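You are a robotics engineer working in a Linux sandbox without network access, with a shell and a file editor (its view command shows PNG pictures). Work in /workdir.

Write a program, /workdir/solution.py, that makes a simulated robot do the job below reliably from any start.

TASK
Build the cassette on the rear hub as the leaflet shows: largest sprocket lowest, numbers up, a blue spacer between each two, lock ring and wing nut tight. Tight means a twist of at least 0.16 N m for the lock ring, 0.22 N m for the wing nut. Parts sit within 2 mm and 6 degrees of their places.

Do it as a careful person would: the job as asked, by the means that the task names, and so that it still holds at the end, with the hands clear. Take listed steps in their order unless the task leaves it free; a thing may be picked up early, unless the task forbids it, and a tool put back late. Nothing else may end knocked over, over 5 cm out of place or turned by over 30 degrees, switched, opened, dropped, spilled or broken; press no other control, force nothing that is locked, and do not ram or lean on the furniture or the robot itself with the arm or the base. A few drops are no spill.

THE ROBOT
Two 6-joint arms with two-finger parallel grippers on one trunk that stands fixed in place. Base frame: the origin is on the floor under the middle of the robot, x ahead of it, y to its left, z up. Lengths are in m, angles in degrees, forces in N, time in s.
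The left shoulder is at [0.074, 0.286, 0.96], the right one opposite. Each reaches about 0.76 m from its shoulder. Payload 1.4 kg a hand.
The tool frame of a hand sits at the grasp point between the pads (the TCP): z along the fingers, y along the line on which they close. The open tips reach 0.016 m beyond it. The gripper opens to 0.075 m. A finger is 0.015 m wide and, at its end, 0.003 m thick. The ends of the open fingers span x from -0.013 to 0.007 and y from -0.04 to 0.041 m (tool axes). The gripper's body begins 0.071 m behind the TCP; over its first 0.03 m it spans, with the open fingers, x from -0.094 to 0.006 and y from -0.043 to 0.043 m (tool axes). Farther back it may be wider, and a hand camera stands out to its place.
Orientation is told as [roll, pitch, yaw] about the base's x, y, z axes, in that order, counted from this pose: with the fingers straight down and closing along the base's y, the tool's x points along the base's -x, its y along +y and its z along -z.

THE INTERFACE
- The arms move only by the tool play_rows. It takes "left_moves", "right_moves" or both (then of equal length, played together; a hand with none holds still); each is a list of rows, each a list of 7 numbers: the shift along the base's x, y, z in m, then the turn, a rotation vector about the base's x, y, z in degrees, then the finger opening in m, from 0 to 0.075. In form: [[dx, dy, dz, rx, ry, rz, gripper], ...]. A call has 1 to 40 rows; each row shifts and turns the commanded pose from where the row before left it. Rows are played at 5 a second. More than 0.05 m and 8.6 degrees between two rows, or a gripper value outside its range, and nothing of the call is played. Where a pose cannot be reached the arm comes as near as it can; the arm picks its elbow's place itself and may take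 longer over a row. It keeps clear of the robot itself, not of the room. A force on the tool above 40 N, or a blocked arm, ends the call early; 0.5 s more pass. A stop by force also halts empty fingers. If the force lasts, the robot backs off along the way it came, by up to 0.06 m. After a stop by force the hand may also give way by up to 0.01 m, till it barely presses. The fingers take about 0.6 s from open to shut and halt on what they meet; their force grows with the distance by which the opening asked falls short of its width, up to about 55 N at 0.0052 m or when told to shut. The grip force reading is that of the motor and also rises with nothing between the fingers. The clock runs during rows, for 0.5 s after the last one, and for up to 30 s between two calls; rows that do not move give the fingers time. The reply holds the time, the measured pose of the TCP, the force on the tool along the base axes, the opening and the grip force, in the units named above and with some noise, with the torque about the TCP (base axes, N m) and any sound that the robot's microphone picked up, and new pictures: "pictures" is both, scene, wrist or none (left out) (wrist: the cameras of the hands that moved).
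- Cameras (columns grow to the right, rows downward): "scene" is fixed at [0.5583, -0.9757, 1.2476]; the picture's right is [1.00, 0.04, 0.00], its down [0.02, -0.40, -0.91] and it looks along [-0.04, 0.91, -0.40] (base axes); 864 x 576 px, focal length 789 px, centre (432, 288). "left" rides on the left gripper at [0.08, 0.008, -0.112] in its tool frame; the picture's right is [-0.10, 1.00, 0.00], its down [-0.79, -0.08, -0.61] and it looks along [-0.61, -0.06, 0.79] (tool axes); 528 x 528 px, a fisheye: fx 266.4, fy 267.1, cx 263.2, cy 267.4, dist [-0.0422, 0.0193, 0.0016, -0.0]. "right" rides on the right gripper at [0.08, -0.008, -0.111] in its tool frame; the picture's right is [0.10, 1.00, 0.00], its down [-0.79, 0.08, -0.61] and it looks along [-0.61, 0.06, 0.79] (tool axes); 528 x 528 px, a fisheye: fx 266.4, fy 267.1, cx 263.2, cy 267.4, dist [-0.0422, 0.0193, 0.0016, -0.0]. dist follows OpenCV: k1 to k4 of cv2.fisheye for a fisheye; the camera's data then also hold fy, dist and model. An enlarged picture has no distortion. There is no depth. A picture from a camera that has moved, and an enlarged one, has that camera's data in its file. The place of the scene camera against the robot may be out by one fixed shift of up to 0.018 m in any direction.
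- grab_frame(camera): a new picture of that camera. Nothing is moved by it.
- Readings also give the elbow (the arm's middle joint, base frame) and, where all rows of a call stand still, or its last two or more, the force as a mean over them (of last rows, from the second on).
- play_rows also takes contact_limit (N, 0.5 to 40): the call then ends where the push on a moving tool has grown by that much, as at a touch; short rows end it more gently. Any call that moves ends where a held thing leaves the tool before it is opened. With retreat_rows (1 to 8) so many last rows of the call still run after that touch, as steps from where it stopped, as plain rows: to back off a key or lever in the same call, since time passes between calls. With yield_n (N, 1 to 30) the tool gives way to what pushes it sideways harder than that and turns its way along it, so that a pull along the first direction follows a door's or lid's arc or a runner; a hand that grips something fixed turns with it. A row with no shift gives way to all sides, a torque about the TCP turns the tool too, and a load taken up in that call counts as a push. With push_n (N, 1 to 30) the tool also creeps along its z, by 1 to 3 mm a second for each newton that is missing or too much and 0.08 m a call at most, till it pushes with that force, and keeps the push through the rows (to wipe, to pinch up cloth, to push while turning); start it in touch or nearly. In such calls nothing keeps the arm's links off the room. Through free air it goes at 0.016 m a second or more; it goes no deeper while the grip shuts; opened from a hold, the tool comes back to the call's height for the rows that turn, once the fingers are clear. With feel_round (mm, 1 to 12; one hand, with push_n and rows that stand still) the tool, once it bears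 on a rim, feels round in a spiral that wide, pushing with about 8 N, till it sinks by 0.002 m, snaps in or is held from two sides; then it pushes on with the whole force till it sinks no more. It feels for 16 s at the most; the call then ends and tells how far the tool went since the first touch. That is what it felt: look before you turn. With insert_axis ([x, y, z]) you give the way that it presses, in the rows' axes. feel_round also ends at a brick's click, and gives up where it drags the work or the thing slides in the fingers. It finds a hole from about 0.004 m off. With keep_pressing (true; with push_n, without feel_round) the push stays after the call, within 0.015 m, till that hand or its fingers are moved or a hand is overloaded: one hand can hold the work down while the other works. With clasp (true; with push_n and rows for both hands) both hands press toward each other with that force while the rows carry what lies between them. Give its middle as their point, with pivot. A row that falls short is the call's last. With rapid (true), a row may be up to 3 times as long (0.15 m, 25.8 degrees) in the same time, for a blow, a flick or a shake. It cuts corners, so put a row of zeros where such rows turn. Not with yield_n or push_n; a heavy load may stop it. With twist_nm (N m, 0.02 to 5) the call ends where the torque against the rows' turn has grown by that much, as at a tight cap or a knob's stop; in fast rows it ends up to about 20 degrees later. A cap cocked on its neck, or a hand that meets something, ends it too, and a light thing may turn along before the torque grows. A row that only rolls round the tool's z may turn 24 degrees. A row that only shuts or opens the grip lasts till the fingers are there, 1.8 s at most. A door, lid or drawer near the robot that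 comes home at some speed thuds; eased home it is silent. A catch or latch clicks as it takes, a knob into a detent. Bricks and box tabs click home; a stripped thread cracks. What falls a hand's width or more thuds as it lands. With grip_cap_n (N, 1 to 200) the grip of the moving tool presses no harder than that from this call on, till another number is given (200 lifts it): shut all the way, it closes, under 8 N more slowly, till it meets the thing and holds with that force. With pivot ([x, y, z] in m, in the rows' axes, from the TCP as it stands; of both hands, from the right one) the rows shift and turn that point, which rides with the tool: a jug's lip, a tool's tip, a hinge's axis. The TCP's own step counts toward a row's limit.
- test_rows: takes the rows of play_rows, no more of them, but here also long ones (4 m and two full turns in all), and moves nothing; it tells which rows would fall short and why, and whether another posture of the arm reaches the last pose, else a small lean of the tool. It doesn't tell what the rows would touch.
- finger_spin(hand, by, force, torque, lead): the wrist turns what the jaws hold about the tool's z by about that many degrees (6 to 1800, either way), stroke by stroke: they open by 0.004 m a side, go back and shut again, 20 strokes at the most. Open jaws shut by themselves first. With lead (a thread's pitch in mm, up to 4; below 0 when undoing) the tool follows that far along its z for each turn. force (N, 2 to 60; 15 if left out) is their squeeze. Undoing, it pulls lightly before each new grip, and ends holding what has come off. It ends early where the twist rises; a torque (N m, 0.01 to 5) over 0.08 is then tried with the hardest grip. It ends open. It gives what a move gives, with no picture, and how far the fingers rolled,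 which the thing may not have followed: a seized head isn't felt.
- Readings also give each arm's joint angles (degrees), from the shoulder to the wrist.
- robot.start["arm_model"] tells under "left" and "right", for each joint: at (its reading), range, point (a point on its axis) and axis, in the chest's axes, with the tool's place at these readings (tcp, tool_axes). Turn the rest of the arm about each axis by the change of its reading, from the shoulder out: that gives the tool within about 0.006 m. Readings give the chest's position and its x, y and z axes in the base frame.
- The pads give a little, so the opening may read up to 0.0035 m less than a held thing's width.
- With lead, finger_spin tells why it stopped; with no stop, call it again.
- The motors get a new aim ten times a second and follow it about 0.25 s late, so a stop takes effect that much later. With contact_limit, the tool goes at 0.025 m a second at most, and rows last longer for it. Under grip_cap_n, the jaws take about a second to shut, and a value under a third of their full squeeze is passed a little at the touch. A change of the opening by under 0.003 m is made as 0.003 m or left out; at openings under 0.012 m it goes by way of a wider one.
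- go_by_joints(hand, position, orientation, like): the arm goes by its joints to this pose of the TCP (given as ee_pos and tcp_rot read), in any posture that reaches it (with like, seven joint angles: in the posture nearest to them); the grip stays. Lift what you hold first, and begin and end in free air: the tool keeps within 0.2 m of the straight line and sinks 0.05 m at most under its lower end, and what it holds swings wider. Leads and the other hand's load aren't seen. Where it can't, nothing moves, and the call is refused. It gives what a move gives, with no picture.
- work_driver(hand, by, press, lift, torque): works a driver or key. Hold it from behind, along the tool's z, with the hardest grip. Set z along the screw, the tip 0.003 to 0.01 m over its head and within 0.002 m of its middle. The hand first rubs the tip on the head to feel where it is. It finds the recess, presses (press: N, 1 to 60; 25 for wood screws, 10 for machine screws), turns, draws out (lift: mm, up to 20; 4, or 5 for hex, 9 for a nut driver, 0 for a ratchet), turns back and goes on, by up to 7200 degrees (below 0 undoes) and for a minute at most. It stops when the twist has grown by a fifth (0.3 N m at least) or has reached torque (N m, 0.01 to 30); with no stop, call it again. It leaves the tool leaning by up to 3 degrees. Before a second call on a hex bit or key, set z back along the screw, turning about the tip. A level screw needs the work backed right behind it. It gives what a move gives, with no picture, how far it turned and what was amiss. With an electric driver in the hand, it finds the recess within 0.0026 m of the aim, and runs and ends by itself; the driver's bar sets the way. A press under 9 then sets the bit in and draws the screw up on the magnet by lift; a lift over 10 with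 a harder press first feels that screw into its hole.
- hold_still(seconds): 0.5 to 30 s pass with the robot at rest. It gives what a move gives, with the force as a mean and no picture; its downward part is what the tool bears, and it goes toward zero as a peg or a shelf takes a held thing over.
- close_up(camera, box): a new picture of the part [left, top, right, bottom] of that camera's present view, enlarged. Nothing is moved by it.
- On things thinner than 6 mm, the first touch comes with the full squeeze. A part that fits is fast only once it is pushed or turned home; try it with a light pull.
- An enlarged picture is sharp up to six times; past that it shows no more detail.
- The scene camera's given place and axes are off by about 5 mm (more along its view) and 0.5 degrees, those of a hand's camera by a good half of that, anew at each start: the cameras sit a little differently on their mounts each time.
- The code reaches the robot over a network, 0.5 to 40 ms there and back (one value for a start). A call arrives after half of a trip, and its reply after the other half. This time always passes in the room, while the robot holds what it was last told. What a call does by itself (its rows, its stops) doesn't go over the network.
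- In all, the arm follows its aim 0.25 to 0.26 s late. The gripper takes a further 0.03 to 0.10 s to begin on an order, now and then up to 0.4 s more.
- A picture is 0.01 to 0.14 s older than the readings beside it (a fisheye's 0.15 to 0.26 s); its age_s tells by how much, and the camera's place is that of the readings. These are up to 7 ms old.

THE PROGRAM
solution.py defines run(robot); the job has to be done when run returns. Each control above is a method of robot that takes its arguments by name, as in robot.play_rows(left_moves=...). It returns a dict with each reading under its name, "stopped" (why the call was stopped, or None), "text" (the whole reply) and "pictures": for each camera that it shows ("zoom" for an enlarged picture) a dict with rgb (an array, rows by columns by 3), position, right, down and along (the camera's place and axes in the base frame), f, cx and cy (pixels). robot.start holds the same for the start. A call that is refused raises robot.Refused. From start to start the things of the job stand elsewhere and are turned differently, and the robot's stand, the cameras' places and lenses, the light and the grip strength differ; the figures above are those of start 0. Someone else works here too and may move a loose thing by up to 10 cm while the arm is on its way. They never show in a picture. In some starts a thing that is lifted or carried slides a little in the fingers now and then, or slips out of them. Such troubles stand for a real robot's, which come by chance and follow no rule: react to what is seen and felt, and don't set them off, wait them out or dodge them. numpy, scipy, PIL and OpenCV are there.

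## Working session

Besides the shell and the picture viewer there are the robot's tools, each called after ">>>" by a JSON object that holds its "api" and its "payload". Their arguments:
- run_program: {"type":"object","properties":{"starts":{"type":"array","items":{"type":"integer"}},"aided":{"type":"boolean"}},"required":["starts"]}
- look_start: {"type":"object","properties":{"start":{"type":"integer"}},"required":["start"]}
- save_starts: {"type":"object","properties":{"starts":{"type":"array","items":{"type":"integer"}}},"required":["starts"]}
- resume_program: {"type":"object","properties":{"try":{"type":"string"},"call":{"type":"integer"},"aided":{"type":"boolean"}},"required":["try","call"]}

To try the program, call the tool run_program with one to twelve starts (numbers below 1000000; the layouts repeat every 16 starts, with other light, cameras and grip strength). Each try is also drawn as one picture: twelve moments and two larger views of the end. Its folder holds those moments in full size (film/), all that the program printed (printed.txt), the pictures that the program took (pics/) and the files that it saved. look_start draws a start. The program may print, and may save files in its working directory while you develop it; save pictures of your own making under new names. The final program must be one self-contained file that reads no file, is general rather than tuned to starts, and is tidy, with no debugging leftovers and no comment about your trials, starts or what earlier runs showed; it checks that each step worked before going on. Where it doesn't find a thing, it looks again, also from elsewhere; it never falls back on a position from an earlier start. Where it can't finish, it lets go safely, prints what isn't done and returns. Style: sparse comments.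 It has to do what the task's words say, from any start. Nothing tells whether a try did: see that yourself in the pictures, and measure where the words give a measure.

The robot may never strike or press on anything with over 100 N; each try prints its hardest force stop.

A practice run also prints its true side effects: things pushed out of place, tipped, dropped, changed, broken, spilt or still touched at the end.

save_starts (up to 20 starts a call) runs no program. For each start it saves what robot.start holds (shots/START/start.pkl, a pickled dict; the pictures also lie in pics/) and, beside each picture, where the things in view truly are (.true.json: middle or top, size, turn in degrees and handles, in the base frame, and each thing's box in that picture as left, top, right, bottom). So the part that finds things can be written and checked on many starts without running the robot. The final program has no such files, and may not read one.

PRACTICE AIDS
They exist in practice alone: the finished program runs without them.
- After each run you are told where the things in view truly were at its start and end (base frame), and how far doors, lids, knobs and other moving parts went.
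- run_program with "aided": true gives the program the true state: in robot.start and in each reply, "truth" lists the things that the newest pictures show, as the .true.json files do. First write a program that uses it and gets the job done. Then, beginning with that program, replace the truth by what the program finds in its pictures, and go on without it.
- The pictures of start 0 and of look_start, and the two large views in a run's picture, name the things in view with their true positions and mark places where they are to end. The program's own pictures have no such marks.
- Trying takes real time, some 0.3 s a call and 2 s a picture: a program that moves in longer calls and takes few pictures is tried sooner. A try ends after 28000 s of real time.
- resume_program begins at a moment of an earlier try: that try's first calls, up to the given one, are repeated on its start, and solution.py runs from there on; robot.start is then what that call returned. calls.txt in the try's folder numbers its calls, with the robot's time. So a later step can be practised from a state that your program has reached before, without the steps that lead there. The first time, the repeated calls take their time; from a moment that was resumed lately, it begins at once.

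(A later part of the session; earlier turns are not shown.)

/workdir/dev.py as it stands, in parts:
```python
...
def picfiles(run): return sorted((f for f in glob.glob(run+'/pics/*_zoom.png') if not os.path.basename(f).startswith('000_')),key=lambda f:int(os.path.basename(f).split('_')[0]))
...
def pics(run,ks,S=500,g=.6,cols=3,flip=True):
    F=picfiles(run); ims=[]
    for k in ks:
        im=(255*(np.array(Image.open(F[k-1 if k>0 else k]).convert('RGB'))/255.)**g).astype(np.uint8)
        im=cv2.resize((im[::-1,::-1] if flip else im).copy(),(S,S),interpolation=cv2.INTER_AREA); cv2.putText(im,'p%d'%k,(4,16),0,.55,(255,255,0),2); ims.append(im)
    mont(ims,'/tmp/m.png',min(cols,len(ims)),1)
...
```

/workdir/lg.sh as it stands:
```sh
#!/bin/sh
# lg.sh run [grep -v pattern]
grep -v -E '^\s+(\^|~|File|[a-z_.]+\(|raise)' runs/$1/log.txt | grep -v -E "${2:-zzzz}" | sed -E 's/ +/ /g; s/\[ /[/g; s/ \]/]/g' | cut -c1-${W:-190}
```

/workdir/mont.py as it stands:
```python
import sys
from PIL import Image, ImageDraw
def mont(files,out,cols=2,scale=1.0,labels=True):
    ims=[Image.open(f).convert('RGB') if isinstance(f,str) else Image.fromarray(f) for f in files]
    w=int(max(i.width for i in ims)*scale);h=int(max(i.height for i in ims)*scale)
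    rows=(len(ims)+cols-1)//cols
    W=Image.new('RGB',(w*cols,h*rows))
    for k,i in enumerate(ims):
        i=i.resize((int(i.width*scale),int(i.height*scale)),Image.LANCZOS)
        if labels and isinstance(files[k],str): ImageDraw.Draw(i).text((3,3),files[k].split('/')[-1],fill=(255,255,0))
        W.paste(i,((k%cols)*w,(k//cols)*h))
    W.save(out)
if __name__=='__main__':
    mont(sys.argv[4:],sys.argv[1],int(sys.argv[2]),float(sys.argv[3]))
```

```bash
cd /workdir && cat dev.py && cat src/e_room.py
```

```text
"""offline helpers"""
import os,glob,json,pickle,sys,time
import numpy as np, cv2
from PIL import Image
_src=''.join(open(f).read() for f in sorted(glob.glob('/workdir/src/[a-x]_*.py')))
exec(compile(_src,'solution_src','exec'))
from mont import mont
np.set_printoptions(precision=2,suppress=True,linewidth=170)
def loadpic(n):
    n=n.replace('.png','')
    c=pickle.load(open(n+'.pkl','rb')) if os.path.exists(n+'.pkl') else json.load(open(n+'.json'))
    c['rgb']=np.array(Image.open(n+'.png').convert('RGB')); return c
def loadview(n):
    c=loadpic(n); return View(c,camera_pose(c))
def overlay(view,items,k=2,gamma=1.0,crop=None):
    im=(255*(view.rgb/255.)**gamma).astype(np.uint8)
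    im=cv2.resize(im,None,fx=k,fy=k,interpolation=cv2.INTER_CUBIC); al=[]
    for it in items:
        shape,pose=it[:2]; others=it[2] if len(it)>2 else ()
        _,px,n,o=shape.edges(view,pose,others); al.append(px)
        for p,oo in zip(px,o):
            cv2.circle(im,tuple(int(round(x*16)) for x in (p+0.5)*k-0.5),12,(255,0,0) if oo else (0,200,0),-1,cv2.LINE_AA,4)
    if crop and len(np.vstack(al)):
        px=np.vstack(al)*k; c=(px.max(0)+px.min(0))/2; h=np.ptp(px,axis=0).max()*0.58+6
        M=np.array([[crop/2/h,0,crop/2-c[0]*crop/2/h],[0,crop/2/h,crop/2-c[1]*crop/2/h]])
        im=cv2.warpAffine(im,M,(crop,crop),flags=cv2.INTER_AREA)
    return im
def truth(i):
    T={}
    for c in ['scene','left','right']:
        for t in json.load(open(f'/workdir/shots/{i}/pics/000_{c}.true.json'))['things']:
            T[(t['name'],tuple(t['centre']))]=t
    return list(T.values())
def groups(items,sh,span=5,rq=0.5):
    """items: (view,pose[,others]); prints radial/height residual for each circle or silhouette of the model"""
    G={}
    for it in items:
        v,pose=it[:2]
        P,px,n,o=sh.edges(v,pose,it[2] if len(it)>2 else ())
        off,st=edge_peaks(cv2.GaussianBlur(v.rgb.astype(np.float32),(0,0),0.8),px,n,span)
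        b=(st/(1+(off/(.7*span))**2)**2).argmax(1); r=np.arange(len(P)); m=off[r,b]; s=st[r,b]
        gr,gz=[((v.project(pose@(P+MM*d))-px)*n).sum(1) for d in (unit(P*[1,1,0]),Z)]
        lv=np.array(sorted({round(x*1000,2) for bb in sh.bodies if hasattr(bb,'low') for x in (bb.low,bb.high)}))
        for p,*row in zip(P*1000,gr,gz,m,s):
            z=round(p[2],2) if len(lv) and abs(lv-p[2]).min()<1e-3 else 999
            G.setdefault((z,round(np.hypot(*p[:2])/rq)*rq),[]).append(row)
    for k in sorted(G):
        A=np.array(G[k]); ok=A[:,3]>.3
        if len(A)<15*len(items)/4 : continue
        if ok.sum()<10: print(k,'n',len(A),'not seen'); continue
        B=A[ok]; w=np.ones(len(B))
        for _ in range(10):
            x=np.linalg.solve((B[:,:2].T*w)@B[:,:2]+np.eye(2)*3,(B[:,:2].T*w)@B[:,2]); e=B[:,2]-B[:,:2]@x; w=1/(1+(e/.8)**2)**2
        print(k,'n',len(A),'seen %.2f'%(np.sum(abs(e)<1)/len(A)),'dr %.2f dz %.2f'%tuple(x))
class Up(pickle.Unpickler):
    def persistent_load(self,k): return globals()[k[1]] if k[0]=='cls' else k[1]
def records(run):
    u=Up(open(run+'/rec.pkl','rb')); out=[]
    while True:
        try: out.append(u.load())
        except (EOFError,pickle.UnpicklingError): return out
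def fat(run,d):
    v=View.__new__(View); v.__dict__.update(d); v.rgb=np.array(Image.open(picfiles(run)[d["rgb"]-1]).convert('RGB')); v.smooth=cv2.GaussianBlur(v.rgb.astype(np.float32),(0,0),.8); return v
def brief(p): return '%s yaw %.1f tilt %s'%(p.p*1000,p.yaw,rotvec(swing(Z,p.R[:,2]))[:2])
def picfiles(run): return sorted((f for f in glob.glob(run+'/pics/*_zoom.png') if not os.path.basename(f).startswith('000_')),key=lambda f:int(os.path.basename(f).split('_')[0]))
def cells014(st):
    run=f'runs/014_start{st}'; R=records(run); out=[]
    for f in picfiles(run):
        c=json.load(open(f[:-3]+'json'))
        for r in R:
            if abs(c['f']-r['view']['focal'][0])<.01 and abs(c['cx']-r['view']['centre'][0])<.01 and norm(r['view']['pose'].p-c['position'])<.02:
                d=dict(r['view']); d['rgb']=picfiles(run).index(f)+1; out.append((fat(run,d),r['cell'],r['blind']))
    return out
def log(*a): print(*a)
def record(*a,**k): pass
def offline(run,cls=None,name='state.pkl'):
    d=pickle.load(open(run+'/'+name,'rb')); cls=cls or Carrier
    class R: pass
    st=pickle.load(open('/workdir/shots/0/start.pkl','rb')); r=R(); r.start=st; b=cls(r)
    for p,x in zip(b.parts,d['parts']): p.pose=None if x is None else Pose(*x)
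    b.hub=Pose(*d['hub'])
    for n,a in b.arms.items():
        e=d['arms'][n]; a.base=e['base']; a.offset=e['offset']; a.mount=Pose(*e['mount']); a.read=Pose(*e['read']); a.aim=Pose(*e['aim'])
    return b
def rehome(v,hub):
    w=View.__new__(View); w.__dict__.update(v.__dict__); w.pose=hub.inv@v.pose; return w
def polarity(items,sh,span=3):
    """residual (px) against the brightness step along the normal"""
    M=[]
    for it in items:
        v,pose=it[:2]; P,px,n,o=sh.edges(v,pose,it[2] if len(it)>2 else ())
        off,st=edge_peaks(v.smooth,px,n,span); b=(st/(1+(off/2)**2)**2).argmax(1); r=np.arange(len(P)); m=off[r,b]; s=st[r,b]
        a,c=[sample(v.smooth,(px+(m+d)[:,None]*n)[None])[0].mean(1) for d in (-2.5,2.5)]
        M.append(np.c_[m,a,c,o][(s>.6)&(abs(m)<2)])
    M=np.vstack(M); d=np.log((M[:,2]+5)/(M[:,1]+5))
    for lo,hi in ((-9,-1.2),(-1.2,-.6),(-.6,-.2),(.2,.6),(.6,1.2),(1.2,9)):
        k=(d>lo)&(d<hi)&(M[:,3]>0)
        if k.sum()>20: print('  outside/inside log ratio',lo,hi,'n',k.sum(),'median %.2f'%np.median(M[k,0]))
Prism.bevel=0.0

def pics(run,ks,S=500,g=.6,cols=3,flip=True):
    F=picfiles(run); ims=[]
    for k in ks:
        im=(255*(np.array(Image.open(F[k-1 if k>0 else k]).convert('RGB'))/255.)**g).astype(np.uint8)
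        im=cv2.resize((im[::-1,::-1] if flip else im).copy(),(S,S),interpolation=cv2.INTER_AREA); cv2.putText(im,'p%d'%k,(4,16),0,.55,(255,255,0),2); ims.append(im)
    mont(ims,'/tmp/m.png',min(cols,len(ims)),1)
def pairs(run,ks,where='seated'):
    R=[r for r in records(run) if r['tag']=='locate' and r['where'].startswith(where)]; out=[]
    for k in ks:
        a=[r for r in R if r['views'][0]['rgb']==k]; hub=[r for r in a if len(r['shape'].solids)>len(r['shape'].bodies)][-1]; own=[r for r in a if len(r['shape'].solids)==len(r['shape'].bodies)][-1]
        out.append((rehome(fat(run,own['views'][0]),hub['pose']),hub['pose'].inv@own['pose'],[(hub['shape'],Pose())]))
    rays=[unit(p.p-v.pose.p) for v,p,_ in out]; I=[np.eye(3)-np.outer(r,r) for r in rays]; t=np.linalg.solve(sum(I),sum(i@o[1].p for i,o in zip(I,out)))
    print('tri',t*1e3,'scale',[round(norm(t-v.pose.p)/norm(q.p-v.pose.p),3) for v,q,_ in out],'miss %.2f'%(norm(I[0]@(out[0][1].p-t))*1e3))
    return out,Pose(t,out[0][1].R)
def load_ck(f,cls=None):
    cls=cls or Plater; parts=all_parts()
    class U(pickle.Unpickler):
        def persistent_load(self,k): return {'cls':lambda:globals()[k[1]],'robot':lambda:None,'part':lambda:parts[k[1]],'zeros':lambda:np.zeros(k[1],np.uint8)}[k[0]]()
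    d,ps,n=U(open(f,'rb')).load(); b=cls.__new__(cls); b.__dict__.update(d)
    for q,(pose,seat) in zip(parts,ps): q.pose=pose
    return b
def synthetic(i,rng=None,cls=None,noise=.008):
    """a Builder with true poses (small parts from a survey state of the same or any layout, via the right board)"""
    st=pickle.load(open(f'/workdir/shots/{i}/start.pkl','rb'))
    class R: start=st
    b=(cls or Builder)(R); T=truth(i); j=lambda: rng.normal(size=3)*[noise,noise,noise/3] if rng else 0
    hub=[t for t in T if 'hub' in t['name']][0]; b.hub=flat(np.array([*hub['centre'][:2],.89])+j(),hub['yaw'])
    words={32:'thirty-two',28:'twenty-eight',24:'twenty-four',21:'twenty-one',18:'eighteen',16:'sixteen',14:'fourteen'}
    sp=[t for t in T if t['name']=='spacer']; d=j()
    for p in b.parts[:15]:
        c=[t for t in T if (words.get(getattr(p,'teeth',0),'guard') in t['name'])] if p.name!='spacer' else sp[-1:]
        if p.name=='spacer': sp=sp[:-1]
        if c: p.pose=flat(np.array([*c[0]['centre'][:2],c[0]['foot_top_z'][0]])+d+(b.hub.p[2]-.89)*Z,c[0]['yaw'])
    ref=offline('/workdir/runs/017_start4',Builder); A=np.array([ref.parts[k].pose.p for k in (7,9,11,13)]); B=np.array([b.parts[k].pose.p for k in (7,9,11,13)])
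    yaw=azimuth(B[1]-B[0])-azimuth(A[1]-A[0]); M=flat(B.mean(0),yaw)@Pose(-A.mean(0))
    for k in range(15,20): q=M@ref.parts[k].pose; b.parts[k].pose=flat(q.p,q.yaw)
    return b


# ---------------------------------------------------------------- keeping clear

PLATFORM_FRONT, PLATFORM_TOP = 0.165, 0.89
BOWS = (0, 0), (8, 0), (8, 8), (16, 0), (16, 16), (28, 10), (28, 28), (45, 20), (45, 45)


def arm_balls(base, q, opening, load=np.zeros((0, 3))):
    """Rows of x, y, z and radius that stand for the hand, its load and the arm's links."""
    pose, (_, elbow, bend, wrist) = forward(base, q)
    points = pose @ np.vstack([hand_points(opening), load])
    drum = wrist + 0.06 * np.cross(unit(wrist - bend), heading(q[0] + 90))
    links = np.vstack([np.linspace(elbow, bend, 7), wrist, drum])
    return np.vstack([np.c_[points, np.zeros(len(points))], np.c_[links, np.full(len(links), 0.042)]])


def balls_of(arm):
    return arm_balls(arm.base, arm.joints(arm.pose), arm.width, arm.load)


class Room:
    """What an arm must not meet: the table, the robot's platform, upright posts and balls."""

    def __init__(self, table, posts, balls):
        self.table, self.posts, self.balls = table, np.reshape(posts, (-1, 5)), balls

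    def gap(self, balls):
        p, r = balls[:, :3], balls[:, 3]
        gap = np.minimum(p[:, 2] - self.table, np.maximum(p[:, 0] - PLATFORM_FRONT, p[:, 2] - PLATFORM_TOP))
        if len(self.posts):
            radius, low, high = self.posts[:, 2:].T
            out = cdist(p[:, :2], self.posts[:, :2]) - radius
            gap = np.minimum(gap, np.maximum(out, np.maximum(low - p[:, 2:], p[:, 2:] - high)).min(1))
        if len(self.balls):
            gap = np.minimum(gap, (cdist(p, self.balls[:, :3]) - self.balls[:, 3]).min(1) - 0.015)
        return (gap - r).min()

    def fits(self, arm, pose, opening):
        """Degrees that the joints have to spare at a pose, and the gap left there."""
        q, spare = inverse(arm.base, pose)
        return spare, self.gap(arm_balls(arm.base, q, opening, arm.load)) if spare > 0 else -1.0

    def route(self, arm, goal, margin=0.025):
        """A clear way to the goal, or None."""
        start = arm.target
        gaps = [self.gap(arm_balls(arm.base, arm.joints(end), arm.width, arm.load)) for end in (start, goal)]
        for way in ways(arm.base, start, goal) if gaps[1] >= 0 else ():
            poses = [forward(arm.base, q)[0] for q in way]
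            needs = (min(margin, gaps[0] + 0.15 * norm(pose.p - start.p) - 0.003,
                         gaps[1] + 0.15 * norm(pose.p - goal.p) - 0.003) for pose in poses)
            if all(self.gap(arm_balls(arm.base, q, arm.width, arm.load)) > need for q, need in zip(way, needs)):
                return poses
        return None


def ways(base, start, goal):
    """Ways by the joints, ever more bowed up and back, and upright at the lower end."""
    for (lift, fold), rise in itertools.product(BOWS, (0, 0.06, 0.12)):
        top = min(start.p[2], goal.p[2]) + rise
        up, down = ([inverse(base, end.shifted(Z * h)) for h in np.arange(0, max(top - end.p[2], 0) + MM, 0.015)]
                    for end in (start, goal))
        if all(spare > 2 for _, spare in up[1:] + down[1:]):
            a, b = up[-1][0], down[-1][0]
            t = np.linspace(0, 1, 3 + int(abs(b - a).max() + 2 * lift) // 4)[1:-1, None]
            bow = (1 - abs(2 * t - 1) ** 3) * [0, -lift - fold / 2, fold, lift - fold / 2, 0, 0]
            across = np.clip(a + t * (b - a) + bow, np.minimum(LOW + 3, b), np.maximum(HIGH - 3, b))
            yield [q for q, _ in up[1:]] + list(across) + [q for q, _ in down[::-1]]


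def lookouts(arm, point, distances, elevations, turns, dips, rolls=(0,)):
    """Poses from which the camera sees a point; dip is how far off the fingers' direction."""
    bearing = azimuth(point - arm.base)
    for distance, elevation, turn, dip, roll in itertools.product(distances, elevations, turns, dips, rolls):
        ray = heading(bearing + turn) * cos(elevation) - Z * sin(elevation)
        R = rot(ray * roll) @ attitude(bearing + turn, 90 - elevation - dip)
        yield Pose(point - distance * ray - R @ arm.mount.p, R)
```

```bash
cd /workdir && W=170 ./lg.sh 040_start209 | sed -n 10,32p; ls runs/040_start209 runs/040_start209/film; grep -n -E " (14[4-9]|15[0-9]|16[0-9]|17[0-2])\.[0-9]" runs/040_start209/calls.txt | cut -c1-220 | head -40
```

```text
[p90 116.1s] at [0.73 -0.13 50.58] yaw 69.2 tilt [0.51 -0.28] [-2.6 2.9 -1.4]
[p91 118.6s] held 0.93 [-0.11 0.11 0.07] yaw 0.0 tilt [0.03 0.01] w 49.1 corner [-10.98 40.35 -4.88]
[p91 118.6s] site 0.85 [-1.99 1.16 -0.24] yaw 0.2 tilt [-0.21 0.18]
[p91 118.6s] at [-2.33 3.07 26.19] yaw 69.7 tilt [0.89 -0.51] [0.2 -0.5 -0.1]
[p91 121.7s] settle 0 [-1.84 -0.7 -1.17 -0.11 0.29 -0.18]
[p91 123.6s] settle 1 [-1.04 -0.7 0.13 -0.08 0.07 0.18]
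[p91 125.5s] settle 2 [0.16 -0.3 1.23 -0.02 -0.04 0.04]
[p92 132.7s] eye 0.88 0.77 [-4.25 3.12 -8.3] yaw 71.2 tilt [-16.38 -45.67] hub [-2.72 1.83 -0.] [-2.4 -0.3 -1.]
[p92 132.7s] SEAT spoke guard [-3.69 3.68 29.04] yaw 71.2 tilt [-16.38 -45.67]
[p93 138.7s] site 0.69 [-16.86 -2.63 25.56] yaw -2.9 tilt [-0.62 3.53]
[p94 141.7s] site 0.75 [-1.66 -3.7 -0.72] yaw 0.0 tilt [-0.18 0.25]
[p94 144.1s] w 1.3
[p95 144.8s] eye 0.89 0.76 [-4.25 3.07 -8.25] yaw 71.3 tilt [-15.84 -44.87] hub [-2.7 1.94 -0.] [-2.2 -1.5 -0.2]
[p95 150.6s] TRUTH rear hub [550. 50. 834.] -90.0
[p95 150.6s] settle 0 [-2.18 3.95 -0.88 -0.52 -0.15 0.53]
[p95 152.5s] settle 1 [-4.08 3.55 -1.18 -0.59 0.21 0.84]
[p95 154.5s] TRUTH rear hub [557. 45. 832.] -82.0
[p95 154.5s] settle 2 [-5.48 5.35 -0.58 -0.31 -0.22 1.72]
[p95 156.4s] settle 3 [-5.28 4.65 -0.58 -0.02 0.06 1.72]
[p95 158.3s] settle 4 [-6.38 4.75 -0.68 -0.17 -0.22 1.92]
[p95 162.5s] settle 0 [1.95 1.84 8.83 0.78 -1.27 -1.59]
[p95 164.4s] settle 1 [2.35 1.04 7.53 0.84 -1.39 -0.98]
[p95 166.3s] settle 2 [2.85 -1.36 4.13 0.52 -0.36 -0.9]
runs/040_start209:
calls.txt
ck_127_p0.pkl
film
film.png
log.txt
pics
printed.txt
rec.pkl
solution.py

runs/040_start209/film:
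00_0s.png
01_21s.png
02_55s.png
03_78s.png
04_103s.png
05_149s.png
06_189s.png
07_269s.png
08_333s.png
09_416s.png
10_574s.png
11_613s.png
169:169 144.1 s play_rows
170:170 144.8 s play_rows
171:171 144.8 s close_up
172:172 148.7 s play_rows
173:173 150.6 s play_rows
174:174 152.5 s play_rows
175:175 154.5 s play_rows
176:176 156.4 s play_rows
177:177 158.3 s play_rows
178:178 160.6 s play_rows
179:179 162.5 s play_rows
180:180 164.4 s play_rows
181:181 166.3 s play_rows
182:182 168.2 s play_rows
183:183 170.1 s play_rows
184:184 170.8 s play_rows
185:185 171.5 s play_rows
186:186 171.6 s close_up
187:187 172.8 s close_up
```

```bash
cd /workdir && cat > /tmp/f.py <<'E'
from dev import *
pics('runs/040_start209',[92,94,95,96,98,102],S=420)
E
python3 - < /tmp/f.py
```

```text
(no output)
```

View /tmp/m.png

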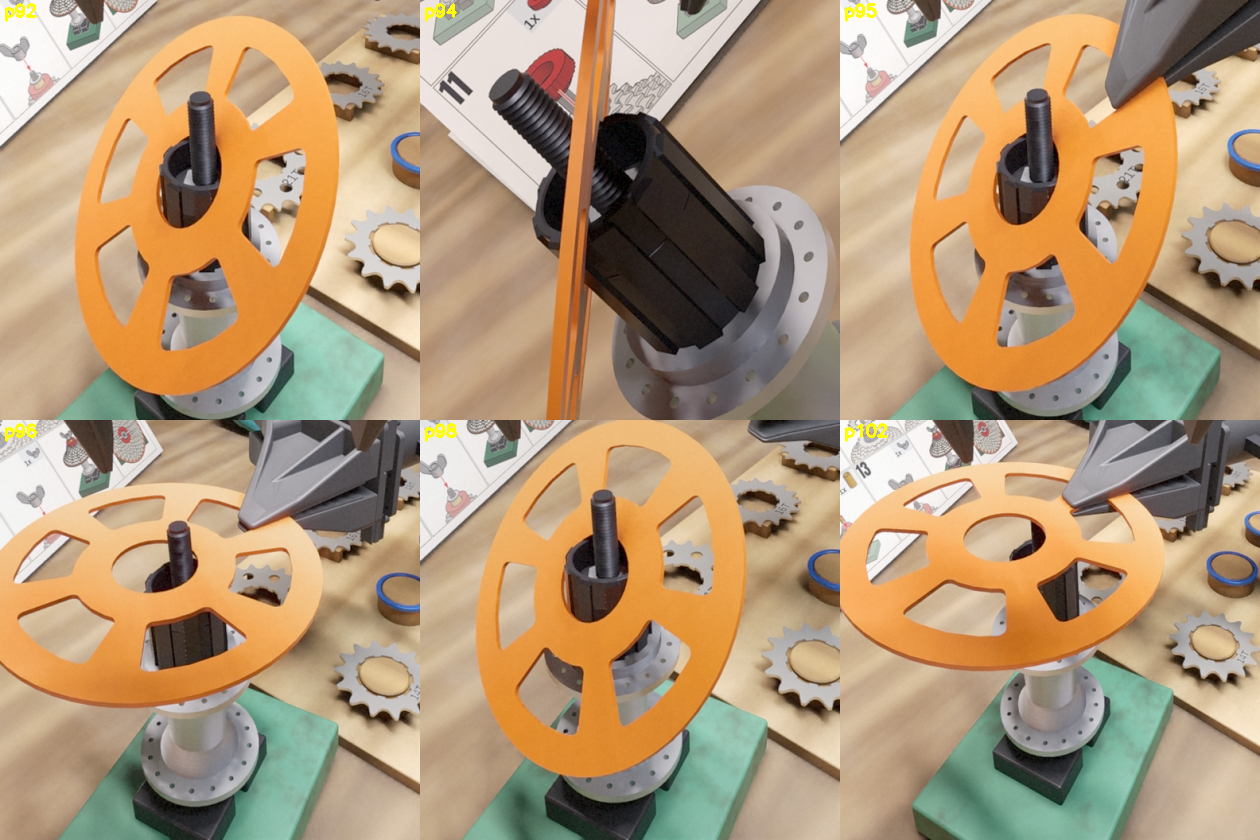

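```bash
cd /workdir && W=170 ./lg.sh 040_start217 | sed -n '/32-tooth sprocket left/,/no arm/p' | cut -c1-150; echo; W=150 ./lg.sh 040_start214 | sed -n '/21-tooth sprocket/,/no arm/p';  echo; W=150 ./lg.sh 040_start213 | grep -B9 -A1 "TROUBLE stopped"
```

```text
[p72 154.6s] ===== 32-tooth sprocket left lean 28 yaw 320.0 slant 0
[p74 162.9s] close 0.92 [-0.36 -0.24 -0.22] yaw 0.0 tilt [-0.02 0.03]
[p74 165.8s] settle 0 [-0.8 -0.85 -0.06 -0.34 0.04 0.06]
[p74 169.5s] STOPPED play_rows stopped in row 4 (left hand): the held thing left the tool; the commanded pose is now the measured one
[p74 169.5s] TROUBLE stopped in row 4 (left hand): the held thing left the tool; the commanded pose is now the measured one
[p75 177.3s] eye 0.14 0.70 [-2.99 -3.8 -4.58] yaw -40.2 tilt [8.69 -36.33] hub [0.22 0.15 -0.] [0.6 0.3 -2.7]
[p76 177.3s] eye 0.18 0.78 [-4.33 -4.28 -3.38] yaw -40.3 tilt [33.35 -16.01] hub [0.18 0.2 -0.] [0.6 0.3 -2.7]
[p77 177.3s] eye 0.20 0.60 [7.33 7.31 -3.41] yaw -38.3 tilt [-32.71 20.] hub [0.06 0.08 -0.] [0.6 0.3 -2.7]
[p78 177.3s] eye 0.17 0.60 [-0.56 -0.86 -36.33] yaw -37.2 tilt [1.55 -3.37] hub [0.11 0.06 -0.] [0.6 0.3 -2.7]
[p78 177.3s] NOT ON HUB
[p83 197.4s] TROUBLE no arm can bring the 32-tooth sprocket to the hub

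[p134 659.0s] ===== 21-tooth sprocket right lean 44 yaw 240.0 slant 18
[p136 671.5s] close 0.90 [-0.79 -2.82 0.09] yaw -0.3 tilt [-0.1 -0.04]
[p136 674.4s] settle 0 [-0.81 1.17 -1.16 -0.25 -0.04 0.02]
[p136 676.4s] settle 1 [-1.11 1.07 1.14 -0.2 -0.28 0.18]
[p136 678.3s] settle 2 [0.89 0.77 4.14 0.28 -0.35 -0.03]
[p136 680.2s] settle 3 [0.99 1.27 2.84 0.04 -0.32 -0.28]
[p136 682.2s] settle 4 [1.99 0.67 4.94 -0.01 -0.37 -0.05]
[p136 684.1s] settle 5 [-1.71 0.17 -3.46 0.05 0.44 0.1]
[p136 686.0s] settle 6 [1.39 -0.03 0.44 -0.01 -0.08 -0.13]
[p136 689.2s] TRUTH twenty-one tooth sprocket [649. 5. 762.] -91.0
[p136 689.2s] STOPPED play_rows stopped in row 5 (right hand): the held thing left the tool; the commanded pose is now the measured one
[p136 689.2s] TROUBLE stopped in row 5 (right hand): the held thing left the tool; the commanded pose is now the measured one
[p137 693.4s] eye 0.21 0.45 [-13.23 -7.66 2.74] yaw -122.9 tilt [5.66 -37.08] hub [0.58 0.7 -0.] [0.1 -1.2 0.]
[p138 693.4s] eye 0.17 0.44 [9.59 -6.47 -9.38] yaw -120.6 tilt [3.95 37.78] hub [0.66 0.76 -0.] [0.1 -1.2 0.]
[p139 693.4s] eye 0.25 0.43 [-10.2 -1.05 0.31] yaw -120.2 tilt [-6.56 -36.56] hub [0.64 0.7 -0.] [0.1 -1.2 0.]
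[p140 693.4s] eye 0.21 0.41 [0.8 -1.32 -23.24] yaw -118.4 tilt [-8.07 6.16] hub [0.73 0.68 -0.] [0.1 -1.2 0.]
[p140 693.4s] NOT ON HUB
[p145 710.2s] TROUBLE no arm can bring the 21-tooth sprocket to the hub
[p145 715.0s] TROUBLE no arm can bring the 21-tooth sprocket to the hub
[p145 719.3s] TROUBLE no arm can bring the 21-tooth sprocket to the hub
[p145 722.9s] TROUBLE no arm can bring the 21-tooth sprocket to the hub
[p145 727.3s] TROUBLE no arm can bring the 21-tooth sprocket to the hub
<run_path>.Failed: no arm can bring the 21-tooth sprocket to the hub

[p145 727.3s] RESULT 7

[p88 256.9s] eye 0.89 0.70 [-1.02 -1.08 -35.15] yaw 40.9 tilt [-0.23 0.18] hub [0.95 -0.24 -0.] [1. 1.4 -1.9]
[p88 256.9s] SEAT 32-tooth sprocket [-0.04 0.03 -0.69] yaw 40.9 tilt [-0.23 0.18]
[p88 256.9s] CK 230 p2
[p88 256.9s] ===== spacer left lean 20 yaw 120 slant 0
[p90 271.4s] close 0.80 [-0.38 0.66 0.07] yaw 0.0 tilt [-1.3 -0.91]
[p90 274.1s] settle 0 [-1.1 0.31 -1.57 -0.22 0.51 -0.04]
[p90 276.0s] settle 1 [-0.1 -0.29 -1.77 -0.11 0.23 0.05]
[p90 277.9s] settle 2 [-0.1 0.51 -0.77 0.24 0.28 0.12]
[p90 281.4s] STOPPED play_rows stopped in row 4 (left hand): the held thing left the tool; the commanded pose is now the measured one
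[p90 281.4s] TROUBLE stopped in row 4 (left hand): the held thing left the tool; the commanded pose is now the measured one
[p91 291.7s] eye 0.19 0.72 [5.81 8.76 -0.07] yaw 120.2 tilt [-37.13 21.99] hub [0.09 -0.11 0.] [-0.3 -0.2 0.3]
--
[p192 1035.8s] CK 761 p11
[p192 1035.8s] ===== 16-tooth sprocket left lean 44 yaw 0.0 slant 0
[p194 1044.9s] close 0.93 [-0.02 0.09 -0.21] yaw 0.0 tilt [-0.02 -0.09]
[p194 1047.6s] settle 0 [-0.95 -0.52 -0.19 0.14 0.13 -0.12]
[p194 1051.0s] TRUTH spacer [318. 33. 764.] -88.0
[p194 1051.0s] TRUTH sixteen tooth sprocket [514. -88. 762.] -84.0
[p194 1051.0s] TRUTH fourteen tooth sprocket [395. 35. 762.] -88.0
[p194 1051.0s] TRUTH spacer [273. -24. 764.] -88.0
[p194 1051.0s] STOPPED play_rows stopped in row 5 (left hand): the held thing left the tool; the commanded pose is now the measured one
[p194 1051.0s] TROUBLE stopped in row 5 (left hand): the held thing left the tool; the commanded pose is now the measured one
[p195 1059.0s] eye 0.15 0.59 [-5.16 -0.7 -10.01] yaw 0.7 tilt [-8.17 -16.42] hub [0.26 -0.16 -0.] [-0.1 0.2 -0.8]
```

```bash
cd /workdir && cat > /tmp/f.py <<'E'
from dev import *
ims=[]
for run,ks in (('217',[73,74,83]),('214',[135,136,145]),('213',[89,90,99]),('213',[193,194,203])):
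    F=picfiles('runs/040_start'+run)
    for k in ks:
        im=(255*(np.array(Image.open(F[k-1]).convert('RGB'))/255.)**.6).astype(np.uint8)
        im=cv2.resize(im[::-1,::-1].copy(),(380,380),interpolation=cv2.INTER_AREA); cv2.putText(im,run+' p%d'%k,(4,16),0,.55,(255,255,0),2); ims.append(im)
mont(ims,'/tmp/m.png',3,1)
E
python3 - < /tmp/f.py
```

```text
(no output)
```

View /tmp/m.png

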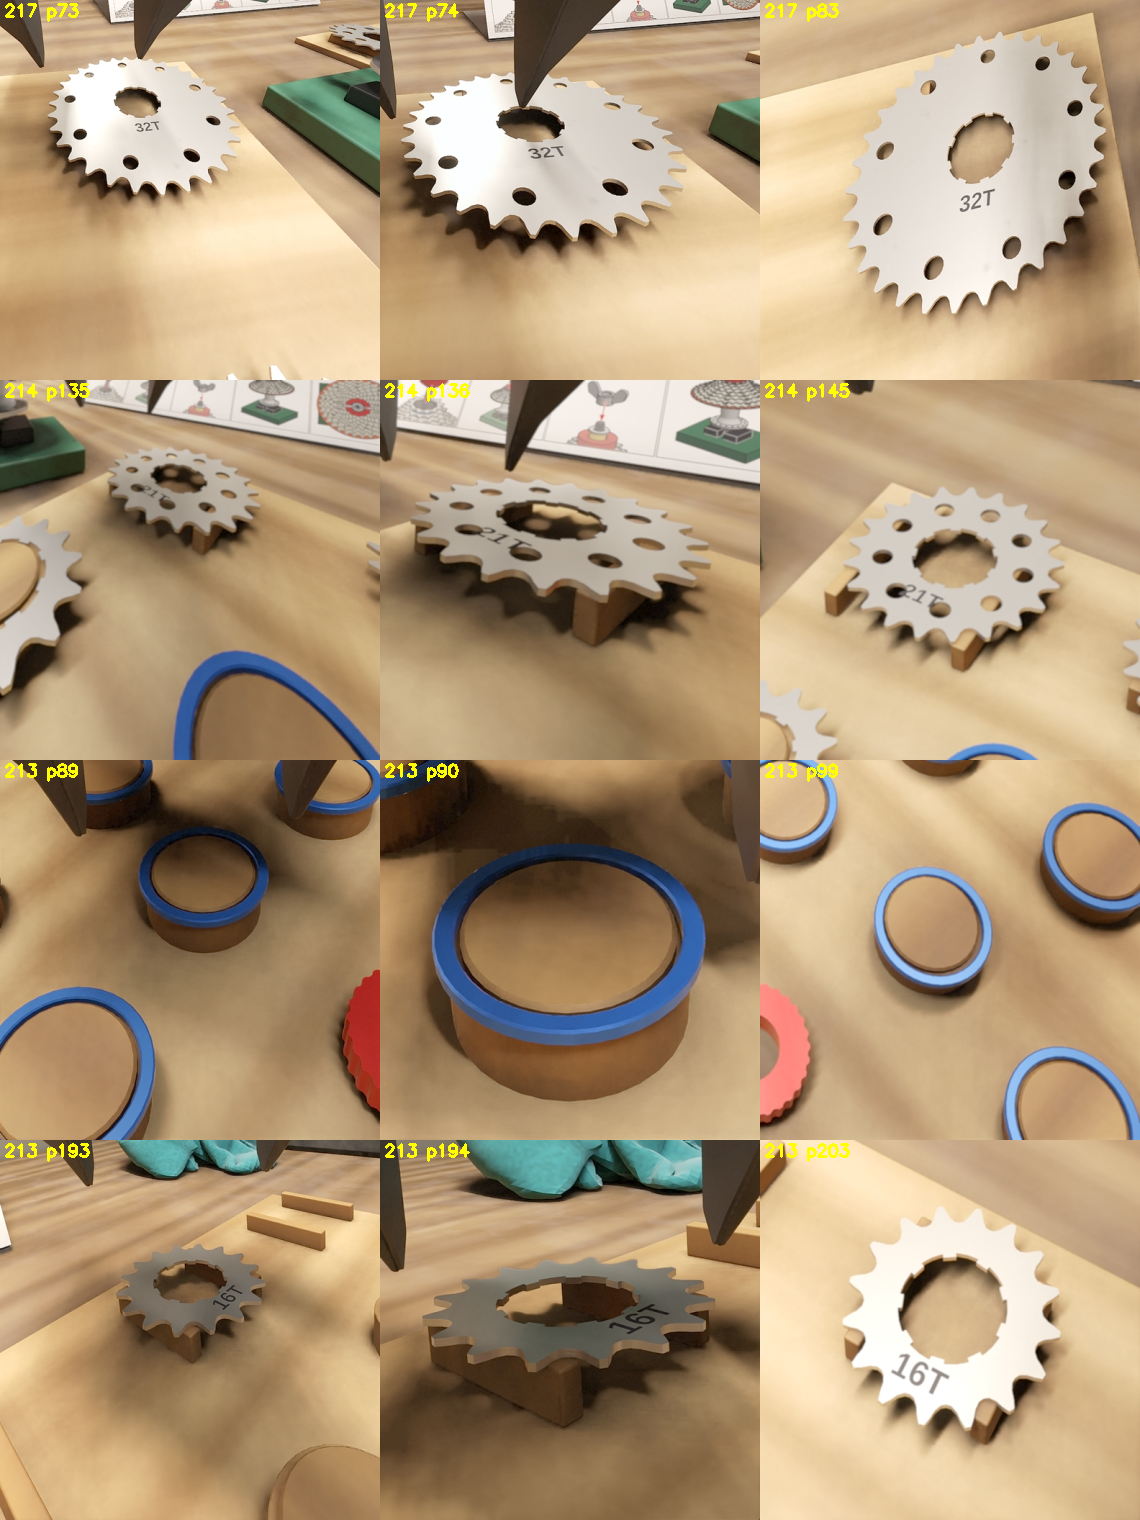

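```bash
cd /workdir && cat src/b_vision.py
```

```text
# ---------------------------------------------------------------- pictures

class View:
    """A picture and the pose of its camera."""

    def __init__(self, picture, pose):
        self.rgb, self.pose = picture["rgb"], pose
        self.smooth = cv2.GaussianBlur(self.rgb.astype(np.float32), (0, 0), 0.8)
        self.focal = np.array([picture["f"], picture.get("fy", picture["f"])])
        self.centre = np.array([picture["cx"], picture["cy"]])
        self.dist = picture["dist"] if picture.get("model") == "fisheye" else None

    def project(self, points):
        d = self.pose.inv @ points
        if self.dist is None:
            scale = 1 / np.maximum(d[..., 2], MM)
        else:
            r = np.hypot(d[..., 0], d[..., 1]) + 1e-12
            t = np.arctan2(r, d[..., 2])
            scale = t * np.polyval([*self.dist[::-1], 1], t * t) / r
        return d[..., :2] * scale[..., None] * self.focal + self.centre

    def shows(self, px, margin=2):
        size = np.array(self.rgb.shape[1::-1])
        return ((px > margin) & (px < size - 1 - margin)).all(-1)

    def pixel_size(self, point):
        across = self.pose.R[:, 0] if self.dist is None else unit(np.cross(point - self.pose.p, self.pose.R[:, 1]))
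        return MM / norm(self.project(point + MM * across) - self.project(point))

    def grain(self, shrink):
        """Edge direction as a doubled angle, of length near 1 where there is a clear edge."""
        image = cv2.resize(np.sqrt(self.rgb.astype(np.float32)) * 16, None, fx=shrink, fy=shrink,
                           interpolation=cv2.INTER_AREA)
        gx, gy = (cv2.Sobel(image, -1, k, 1 - k) / 8 for k in (1, 0))
        field = np.dstack([(gx * gx - gy * gy).sum(2), (2 * gx * gy).sum(2)])
        return cv2.GaussianBlur(field / ((gx * gx + gy * gy).sum(2, keepdims=True) + 60), (0, 0), 0.8)


def overhead(view, centre, half, pixel=0.7 * MM):
    """The view as a camera in the same place would give it, looking straight down."""
    offsets = np.arange(-half, half, pixel)
    px = view.project(centre + offsets[None, :, None] * X - offsets[:, None, None] * Y)
    foot = (view.pose.p - centre) / pixel
    return View({"rgb": sample(view.rgb, px), "f": foot[2], "cx": half / pixel + foot[0], "cy": half / pixel - foot[1]},
                Pose(view.pose.p, np.diag([1.0, -1.0, -1.0])))


def camera_pose(picture):
    axes = np.array([picture["right"], picture["down"], picture["along"]], float).T
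    u, _, vt = np.linalg.svd(axes)
    return Pose(picture["position"], u @ vt)


def sample(image, px):
    px = px.astype(np.float32)
    return cv2.remap(image, px[..., 0], px[..., 1], cv2.INTER_LINEAR, borderMode=cv2.BORDER_REPLICATE)


# ---------------------------------------------------------------- shapes

ANGLES = np.arange(0, 360, 0.25)


class Outline:
    """A closed curve, given by its radius (mm) at each of ANGLES."""

    def __init__(self, radius, step=1.0):
        self.radius = (radius + 0 * ANGLES) * MM
        curve = heading(ANGLES) * self.radius[:, None]
        curve = np.vstack([curve, curve[:1]])
        run = np.r_[0, np.linalg.norm(np.diff(curve, axis=0), axis=1).cumsum()]
        at = np.linspace(0, run[-1], int(run[-1] / (step * MM)), endpoint=False)
        before, self.points, after = (
            np.stack([np.interp(at + d, run, c, period=run[-1]) for c in curve.T], -1)
            for d in (-0.4 * MM, 0, 0.4 * MM))
        self.out = unit(np.cross(after - before, Z))
        smooth = np.linalg.norm(after - before, axis=1) > 0.75 * MM
        self.points, self.out = self.points[smooth], self.out[smooth]

    def beyond(self, points):
        """How far the points lie outside, radially."""
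        k = np.rint(atan(points[..., 1], points[..., 0]) * 4).astype(int) % len(ANGLES)
        return np.hypot(points[..., 0], points[..., 1]) - self.radius[k]


class Prism:
    """A body round the z axis between two heights (mm), perhaps with a bore, holes and bevelled edges."""

    def __init__(self, low, high, rim, bore=None, holes=(), step=1.0, levels=(0, 1), bevel=0.0):
        self.low, self.high, self.levels, self.bevel = low * MM, high * MM, levels, bevel * MM
        self.rim = Outline(rim, step)
        self.bore = None if bore is None else Outline(bore, min(step, 0.7))
        self.radius = self.rim.radius.max()
        self.holes = [(np.array(at) * MM, Outline(r, step)) for at, r in holes]

    def hides(self, points, eye):
        ray = eye - points
        rise = np.where(abs(ray[:, 2]) < 1e-9, 1e-9, ray[:, 2])
        skin = 0.1 * MM + self.bevel
        t = np.sort([(self.low + skin - points[:, 2]) / rise, (self.high - skin - points[:, 2]) / rise], 0)
        run = (ray[:, :2] ** 2).sum(1) + 1e-12
        middle, half = -(points[:, :2] * ray[:, :2]).sum(1) / run, self.radius / np.sqrt(run)
        first = np.maximum.reduce([t[0], middle - half, 0 * run])
        last = np.minimum.reduce([t[1], middle + half, 1 + 0 * run])
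        way = points + np.linspace(first, last, 13)[..., None] * ray
        solid = self.rim.beyond(way) < -0.1 * MM
        if self.bore is not None:
            solid &= self.bore.beyond(way) > 0.1 * MM
        return solid.any(0) & (first < last)

    def edges(self, eye):
        """Edge points, their directions, and the way out of the body where it ends there."""
        curves = [(self.rim.points, self.rim.out)] + [(at + h.points, -h.out) for at, h in self.holes]
        if self.bore is not None:
            curves.append((self.bore.points, -self.bore.out))
        points, out = (np.vstack(c) for c in zip(*curves))
        along, facing = np.cross(Z, out), ((eye - points) * out).sum(1) > 0
        found = [np.zeros((0, 9))]
        for level in self.levels:
            z, up = (self.low, self.high)[level], 2 * level - 1
            face = (eye[2] - z) * up > 0
            keep = facing | face
            way = np.where((facing != face)[:, None], unit(out + up * Z), 0)
            on_wall = (facing != face) & ((((eye - points - z * Z) * way).sum(1) > 0) == face)
            inset = np.where(on_wall[:, None], up * Z, out) * self.bevel
            found.append(np.hstack([points + z * Z - inset, along, way])[keep])
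        if self.high - self.low > 4 * MM:
            rim = heading(ANGLES) * self.rim.radius[:, None]
            side = wrap(atan(eye[1] - rim[:, 1], eye[0] - rim[:, 0]) - azimuth(eye))
            heights = np.arange(self.low + MM, self.high - 0.9 * MM, 0.7 * MM)[:, None]
            for k in (side.argmin(), side.argmax()):
                found.append(np.r_[rim[k], Z, unit(rim[k])] + heights * np.r_[Z, np.zeros(6)])
        return np.vstack(found)


class Block:
    """A convex body with these corners (mm); only its outline is looked for."""

    def __init__(self, corners, step=0.5):
        hull = ConvexHull(np.array(list(corners)) * MM)
        self.planes, rows, faces = hull.equations, [], []
        for face, neighbours in enumerate(hull.neighbors):
            for k, other in enumerate(neighbours):
                a, b = hull.points[np.delete(hull.simplices[face], k)]
                pair = self.planes[[face, other], :3]
                if other > face and pair[0] @ pair[1] < 0.9999:
                    for t in np.arange(0.4 * MM, norm(b - a) - 0.3 * MM, step * MM):
                        rows.append(np.r_[a + t * unit(b - a), unit(b - a), unit(pair.sum(0))])
                        faces.append((face, other))
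        self.rows, self.faces = np.array(rows), np.array(faces)
        self.radius = np.hypot(*hull.points[:, :2].T).max()
        self.points = np.vstack([hull.points, self.rows[::round(12 / step), :3]])

    def hides(self, points, eye):
        here = points @ self.planes[:, :3].T + self.planes[:, 3] + 0.1 * MM
        rate = (eye - points) @ self.planes[:, :3].T + 1e-12
        t = -here / rate
        return np.where(rate < 0, t, 0).max(1).clip(0) < np.where(rate > 0, t, 1).min(1).clip(None, 1)

    def edges(self, eye):
        front = (self.planes @ np.r_[eye, 1] > 0)[self.faces]
        return self.rows[front[:, 0] != front[:, 1]]


class Placed:
    """A body at a pose within a shape."""

    def __init__(self, body, pose):
        self.body, self.pose, self.back, self.radius = body, pose, pose.inv, body.radius

    def hides(self, points, eye):
        return self.body.hides(self.back @ points, self.back @ eye)

    def edges(self, eye):
        e = self.body.edges(self.back @ eye)
        return np.hstack([self.pose @ e[:, :3], e[:, 3:6] @ self.pose.R.T, e[:, 6:] @ self.pose.R.T])


class Shape:
    """Bodies that belong together; the hidden ones only block the view."""

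    def __init__(self, bodies, hidden=()):
        self.bodies, self.solids = bodies, [*bodies, *hidden]
        self.radius = max(body.radius for body in bodies)

    def hides(self, points, eye):
        hidden = np.zeros(len(points), bool)
        for body in self.solids:
            hidden[~hidden] = body.hides(points[~hidden], eye)
        return hidden

    def edges(self, view, pose, others=()):
        """What the view should show: points in the shape's frame, pixels, normals, which are outline."""
        eye = pose.inv @ view.pose.p
        e = np.vstack([body.edges(eye) for body in self.bodies])
        e = e[view.shows(view.project(pose @ e[:, :3]))]
        e = e[~self.hides(e[:, :3], eye)]
        for shape, at in others:
            e = e[~shape.hides(at.inv @ pose @ e[:, :3], at.inv @ view.pose.p)]
        px = view.project(pose @ e[:, :3])
        along, out = (view.project(pose @ (e[:, :3] + 0.1 * MM * e[:, k:k + 3])) - px for k in (3, 6))
        normal = unit(along[:, ::-1] * [1, -1])
        side = (normal * out).sum(1)
        return e[:, :3], px, normal * np.where(side < 0, -1, 1)[:, None], abs(side) > 1e-9


# ---------------------------------------------------------------- fitting shapes to pictures

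def correlate(field, px, normal):
    """How well the edges match the field, for each shift."""
    low = np.floor(px.min(0)).astype(int)
    at = np.rint(px - low).astype(int)
    template = np.zeros((*(at.max(0) + 1)[::-1], 2), np.float32)
    doubled = np.stack([normal[:, 0] ** 2 - normal[:, 1] ** 2, 2 * normal[:, 0] * normal[:, 1]], -1)
    np.add.at(template, (at[:, 1], at[:, 0]), doubled / len(px))
    return cv2.matchTemplate(field, template, cv2.TM_CCORR)


def summits(score, count, apart):
    """The highest points of a map, as (value, pixel)."""
    score = score.copy()
    for _ in range(count):
        _, best, _, at = cv2.minMaxLoc(score)
        cv2.circle(score, at, int(apart), -1, -1)
        yield best, np.array(at)


def search(view, shape, guesses, radius, others=(), count=1):
    """Slides each guess across the view; gives (match, pose) where they match best, the best first."""
    size = view.pixel_size(guesses[0].p)
    shrink = min(1.0, size / (0.45 * MM))
    reach, field = int(radius / size * shrink) + 2, view.grain(shrink)
    field = np.pad(field, ((reach + 2, reach + 2),) * 2 + ((0, 0),))
    found = []
    for guess in guesses:
        _, px, normal, _ = shape.edges(view, guess, others)
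        if len(px) < 20:
            continue
        px = (px + 0.5) * shrink - 0.5
        low, high = np.floor(px.min(0)).astype(int) + 2, np.rint(px.max(0)).astype(int) + 2 * reach + 3
        score = correlate(field[low[1]:high[1], low[0]:high[0]], px, normal)
        across = view.pose.R.T[:2] * MM
        gain = view.project(guess.p + across) - view.project(guess.p)
        for best, at in summits(score, count, shape.radius / size * shrink):
            found.append((best, guess.shifted(np.linalg.solve(gain.T, (at - reach) / shrink) @ across)))
    return sorted(found, key=lambda f: -f[0])


def edge_peaks(image, px, normal, span):
    """Along each normal: the offsets of the edges met, and their strength."""
    steps = np.arange(-span - 1, span + 1.1, 0.5)
    line = px[:, None] + steps[:, None] * normal[:, None]
    along = normal[:, None, ::-1] * [1, -1]
    across = sample(image, line + 0.5 * normal[:, None]) - sample(image, line - 0.5 * normal[:, None])
    slant = sample(image, line + 0.5 * along) - sample(image, line - 0.5 * along)
    s = np.linalg.norm(across, axis=2)
    before, here, after = s[:, :-2], s[:, 1:-1], s[:, 2:]
    peak = (here > before) & (here >= after) & (np.linalg.norm(slant, axis=2)[:, 1:-1] < 0.5 * here)
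    offset = steps[1:-1] + 0.25 * (before - after) / np.minimum(before + after - 2 * here, -1e-6)
    return np.where(peak, offset, 0), np.where(peak, here ** 2 / (here ** 2 + 40), 0)


def agreement(view, shape, pose, others=()):
    """How well the shape's edges meet those in the view, as it stands."""
    _, px, normal, _ = shape.edges(view, pose, others)
    if not len(px):
        return 0.0
    offset, strength = edge_peaks(view.smooth, px, normal, 3)
    return (strength / (1 + (offset / 1.2) ** 2)).max(1).mean()


class Fit:
    """The pose at which a shape's edges meet those in the views.

    loose: how far the guess may be out, in m along and in degrees about its own axes.
    score: the share of the edges that were found. doubt: the covariance of the position.
    """

    def __init__(self, views, shape, guess, loose, others=(), spans=(8, 5, 3, 2, 2), start=None):
        self.pose, self.score, self.doubt = start or guess, 0.0, np.eye(3)
        self.guess, self.prior, self.swell = guess, np.diag(1 / np.r_[loose, 0.5] ** 2), 0.0
        for span in spans:
            edges = [shape.edges(view, self.pose, others) for view in views]
            if min(len(e[0]) for e in edges) < 12:
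                self.score = 0.0
                return
            peaks = [edge_peaks(view.smooth, e[1], e[2], span) for view, e in zip(views, edges)]
            offset, strength = (np.vstack(p) for p in zip(*peaks))
            outline = np.hstack([e[3] for e in edges])
            for width in (0.6 * span, 0.45 * span, 0.35 * span):
                self.step(views, edges, offset, strength, outline, width)

    def step(self, views, edges, offset, strength, outline, width):
        def shown(pose):
            return np.hstack([((v.project(pose @ p) - px) * n).sum(1) for v, (p, px, n, _) in zip(views, edges)])

        def moved(x):
            return self.pose @ Pose(x[:3], rot(x[3:6]))

        now, nudge = shown(self.pose), np.r_[[0.01 * MM] * 3, [0.02] * 3]
        slope = np.stack([(shown(moved(d)) - now) / d.sum() for d in np.diag(nudge)] + [outline], -1)
        miss = offset - (now + self.swell * outline)[:, None]
        weight = strength / (1 + (miss / width) ** 2) ** 2
        rows, best = np.arange(len(now)), weight.argmax(1)
        miss, weight = miss[rows, best], weight[rows, best] * np.where(outline, 1.0, 0.4)
        close = (abs(miss) < 1.0) * np.minimum(1, 3 * strength[rows, best])
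        self.score = float(np.average(close, weights=np.where(outline, 1.0, 0.4)))
        off = self.guess.inv @ self.pose
        weighted = slope.T * weight / (2 * width ** 2)
        info = weighted @ slope + self.prior
        x = np.linalg.solve(info, weighted @ miss - self.prior @ np.r_[off.p, rotvec(off.R), self.swell])
        self.doubt = self.pose.R @ np.linalg.inv(info)[:3, :3] @ self.pose.R.T
        self.pose, self.swell = moved(x), self.swell + x[6]


def locate(views, shape, guesses, radius, slack=(1, 1, 1), others=(), tries=3, rise=None):
    """The best fit within a radius of any of the guesses, turned from it by about the slack, raised by about the rise."""
    ray = guesses[0].p - views[0].pose.p
    pace = max(np.clip(1.2 * MM * norm(ray) / shape.radius, 3 * MM, 10 * MM), len(guesses) * radius / 60)
    depths = np.arange(-int(radius / pace), int(radius / pace) + 1) * pace
    starts = search(views[0], shape, [g.shifted(unit(ray) * d) for d in depths for g in guesses], radius, others)
    starts = [start for _, start in starts[:tries]]

    def fit_from(start, **options):
        guess = min(guesses, key=lambda g: norm(g.R - start.R))
        return Fit(views, shape, guess, [radius, radius, rise or radius, *slack], others, start=start, **options)

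    fits = [fit_from(start) for start in starts]
    if not any(fit.score > 0.7 for fit in fits):
        fits += [fit_from(start, spans=(20, 14, 10, 7, 5, 3, 2, 2)) for start in guesses[:1] + starts[:2]]
    return max(fits, key=lambda fit: fit.score)
```

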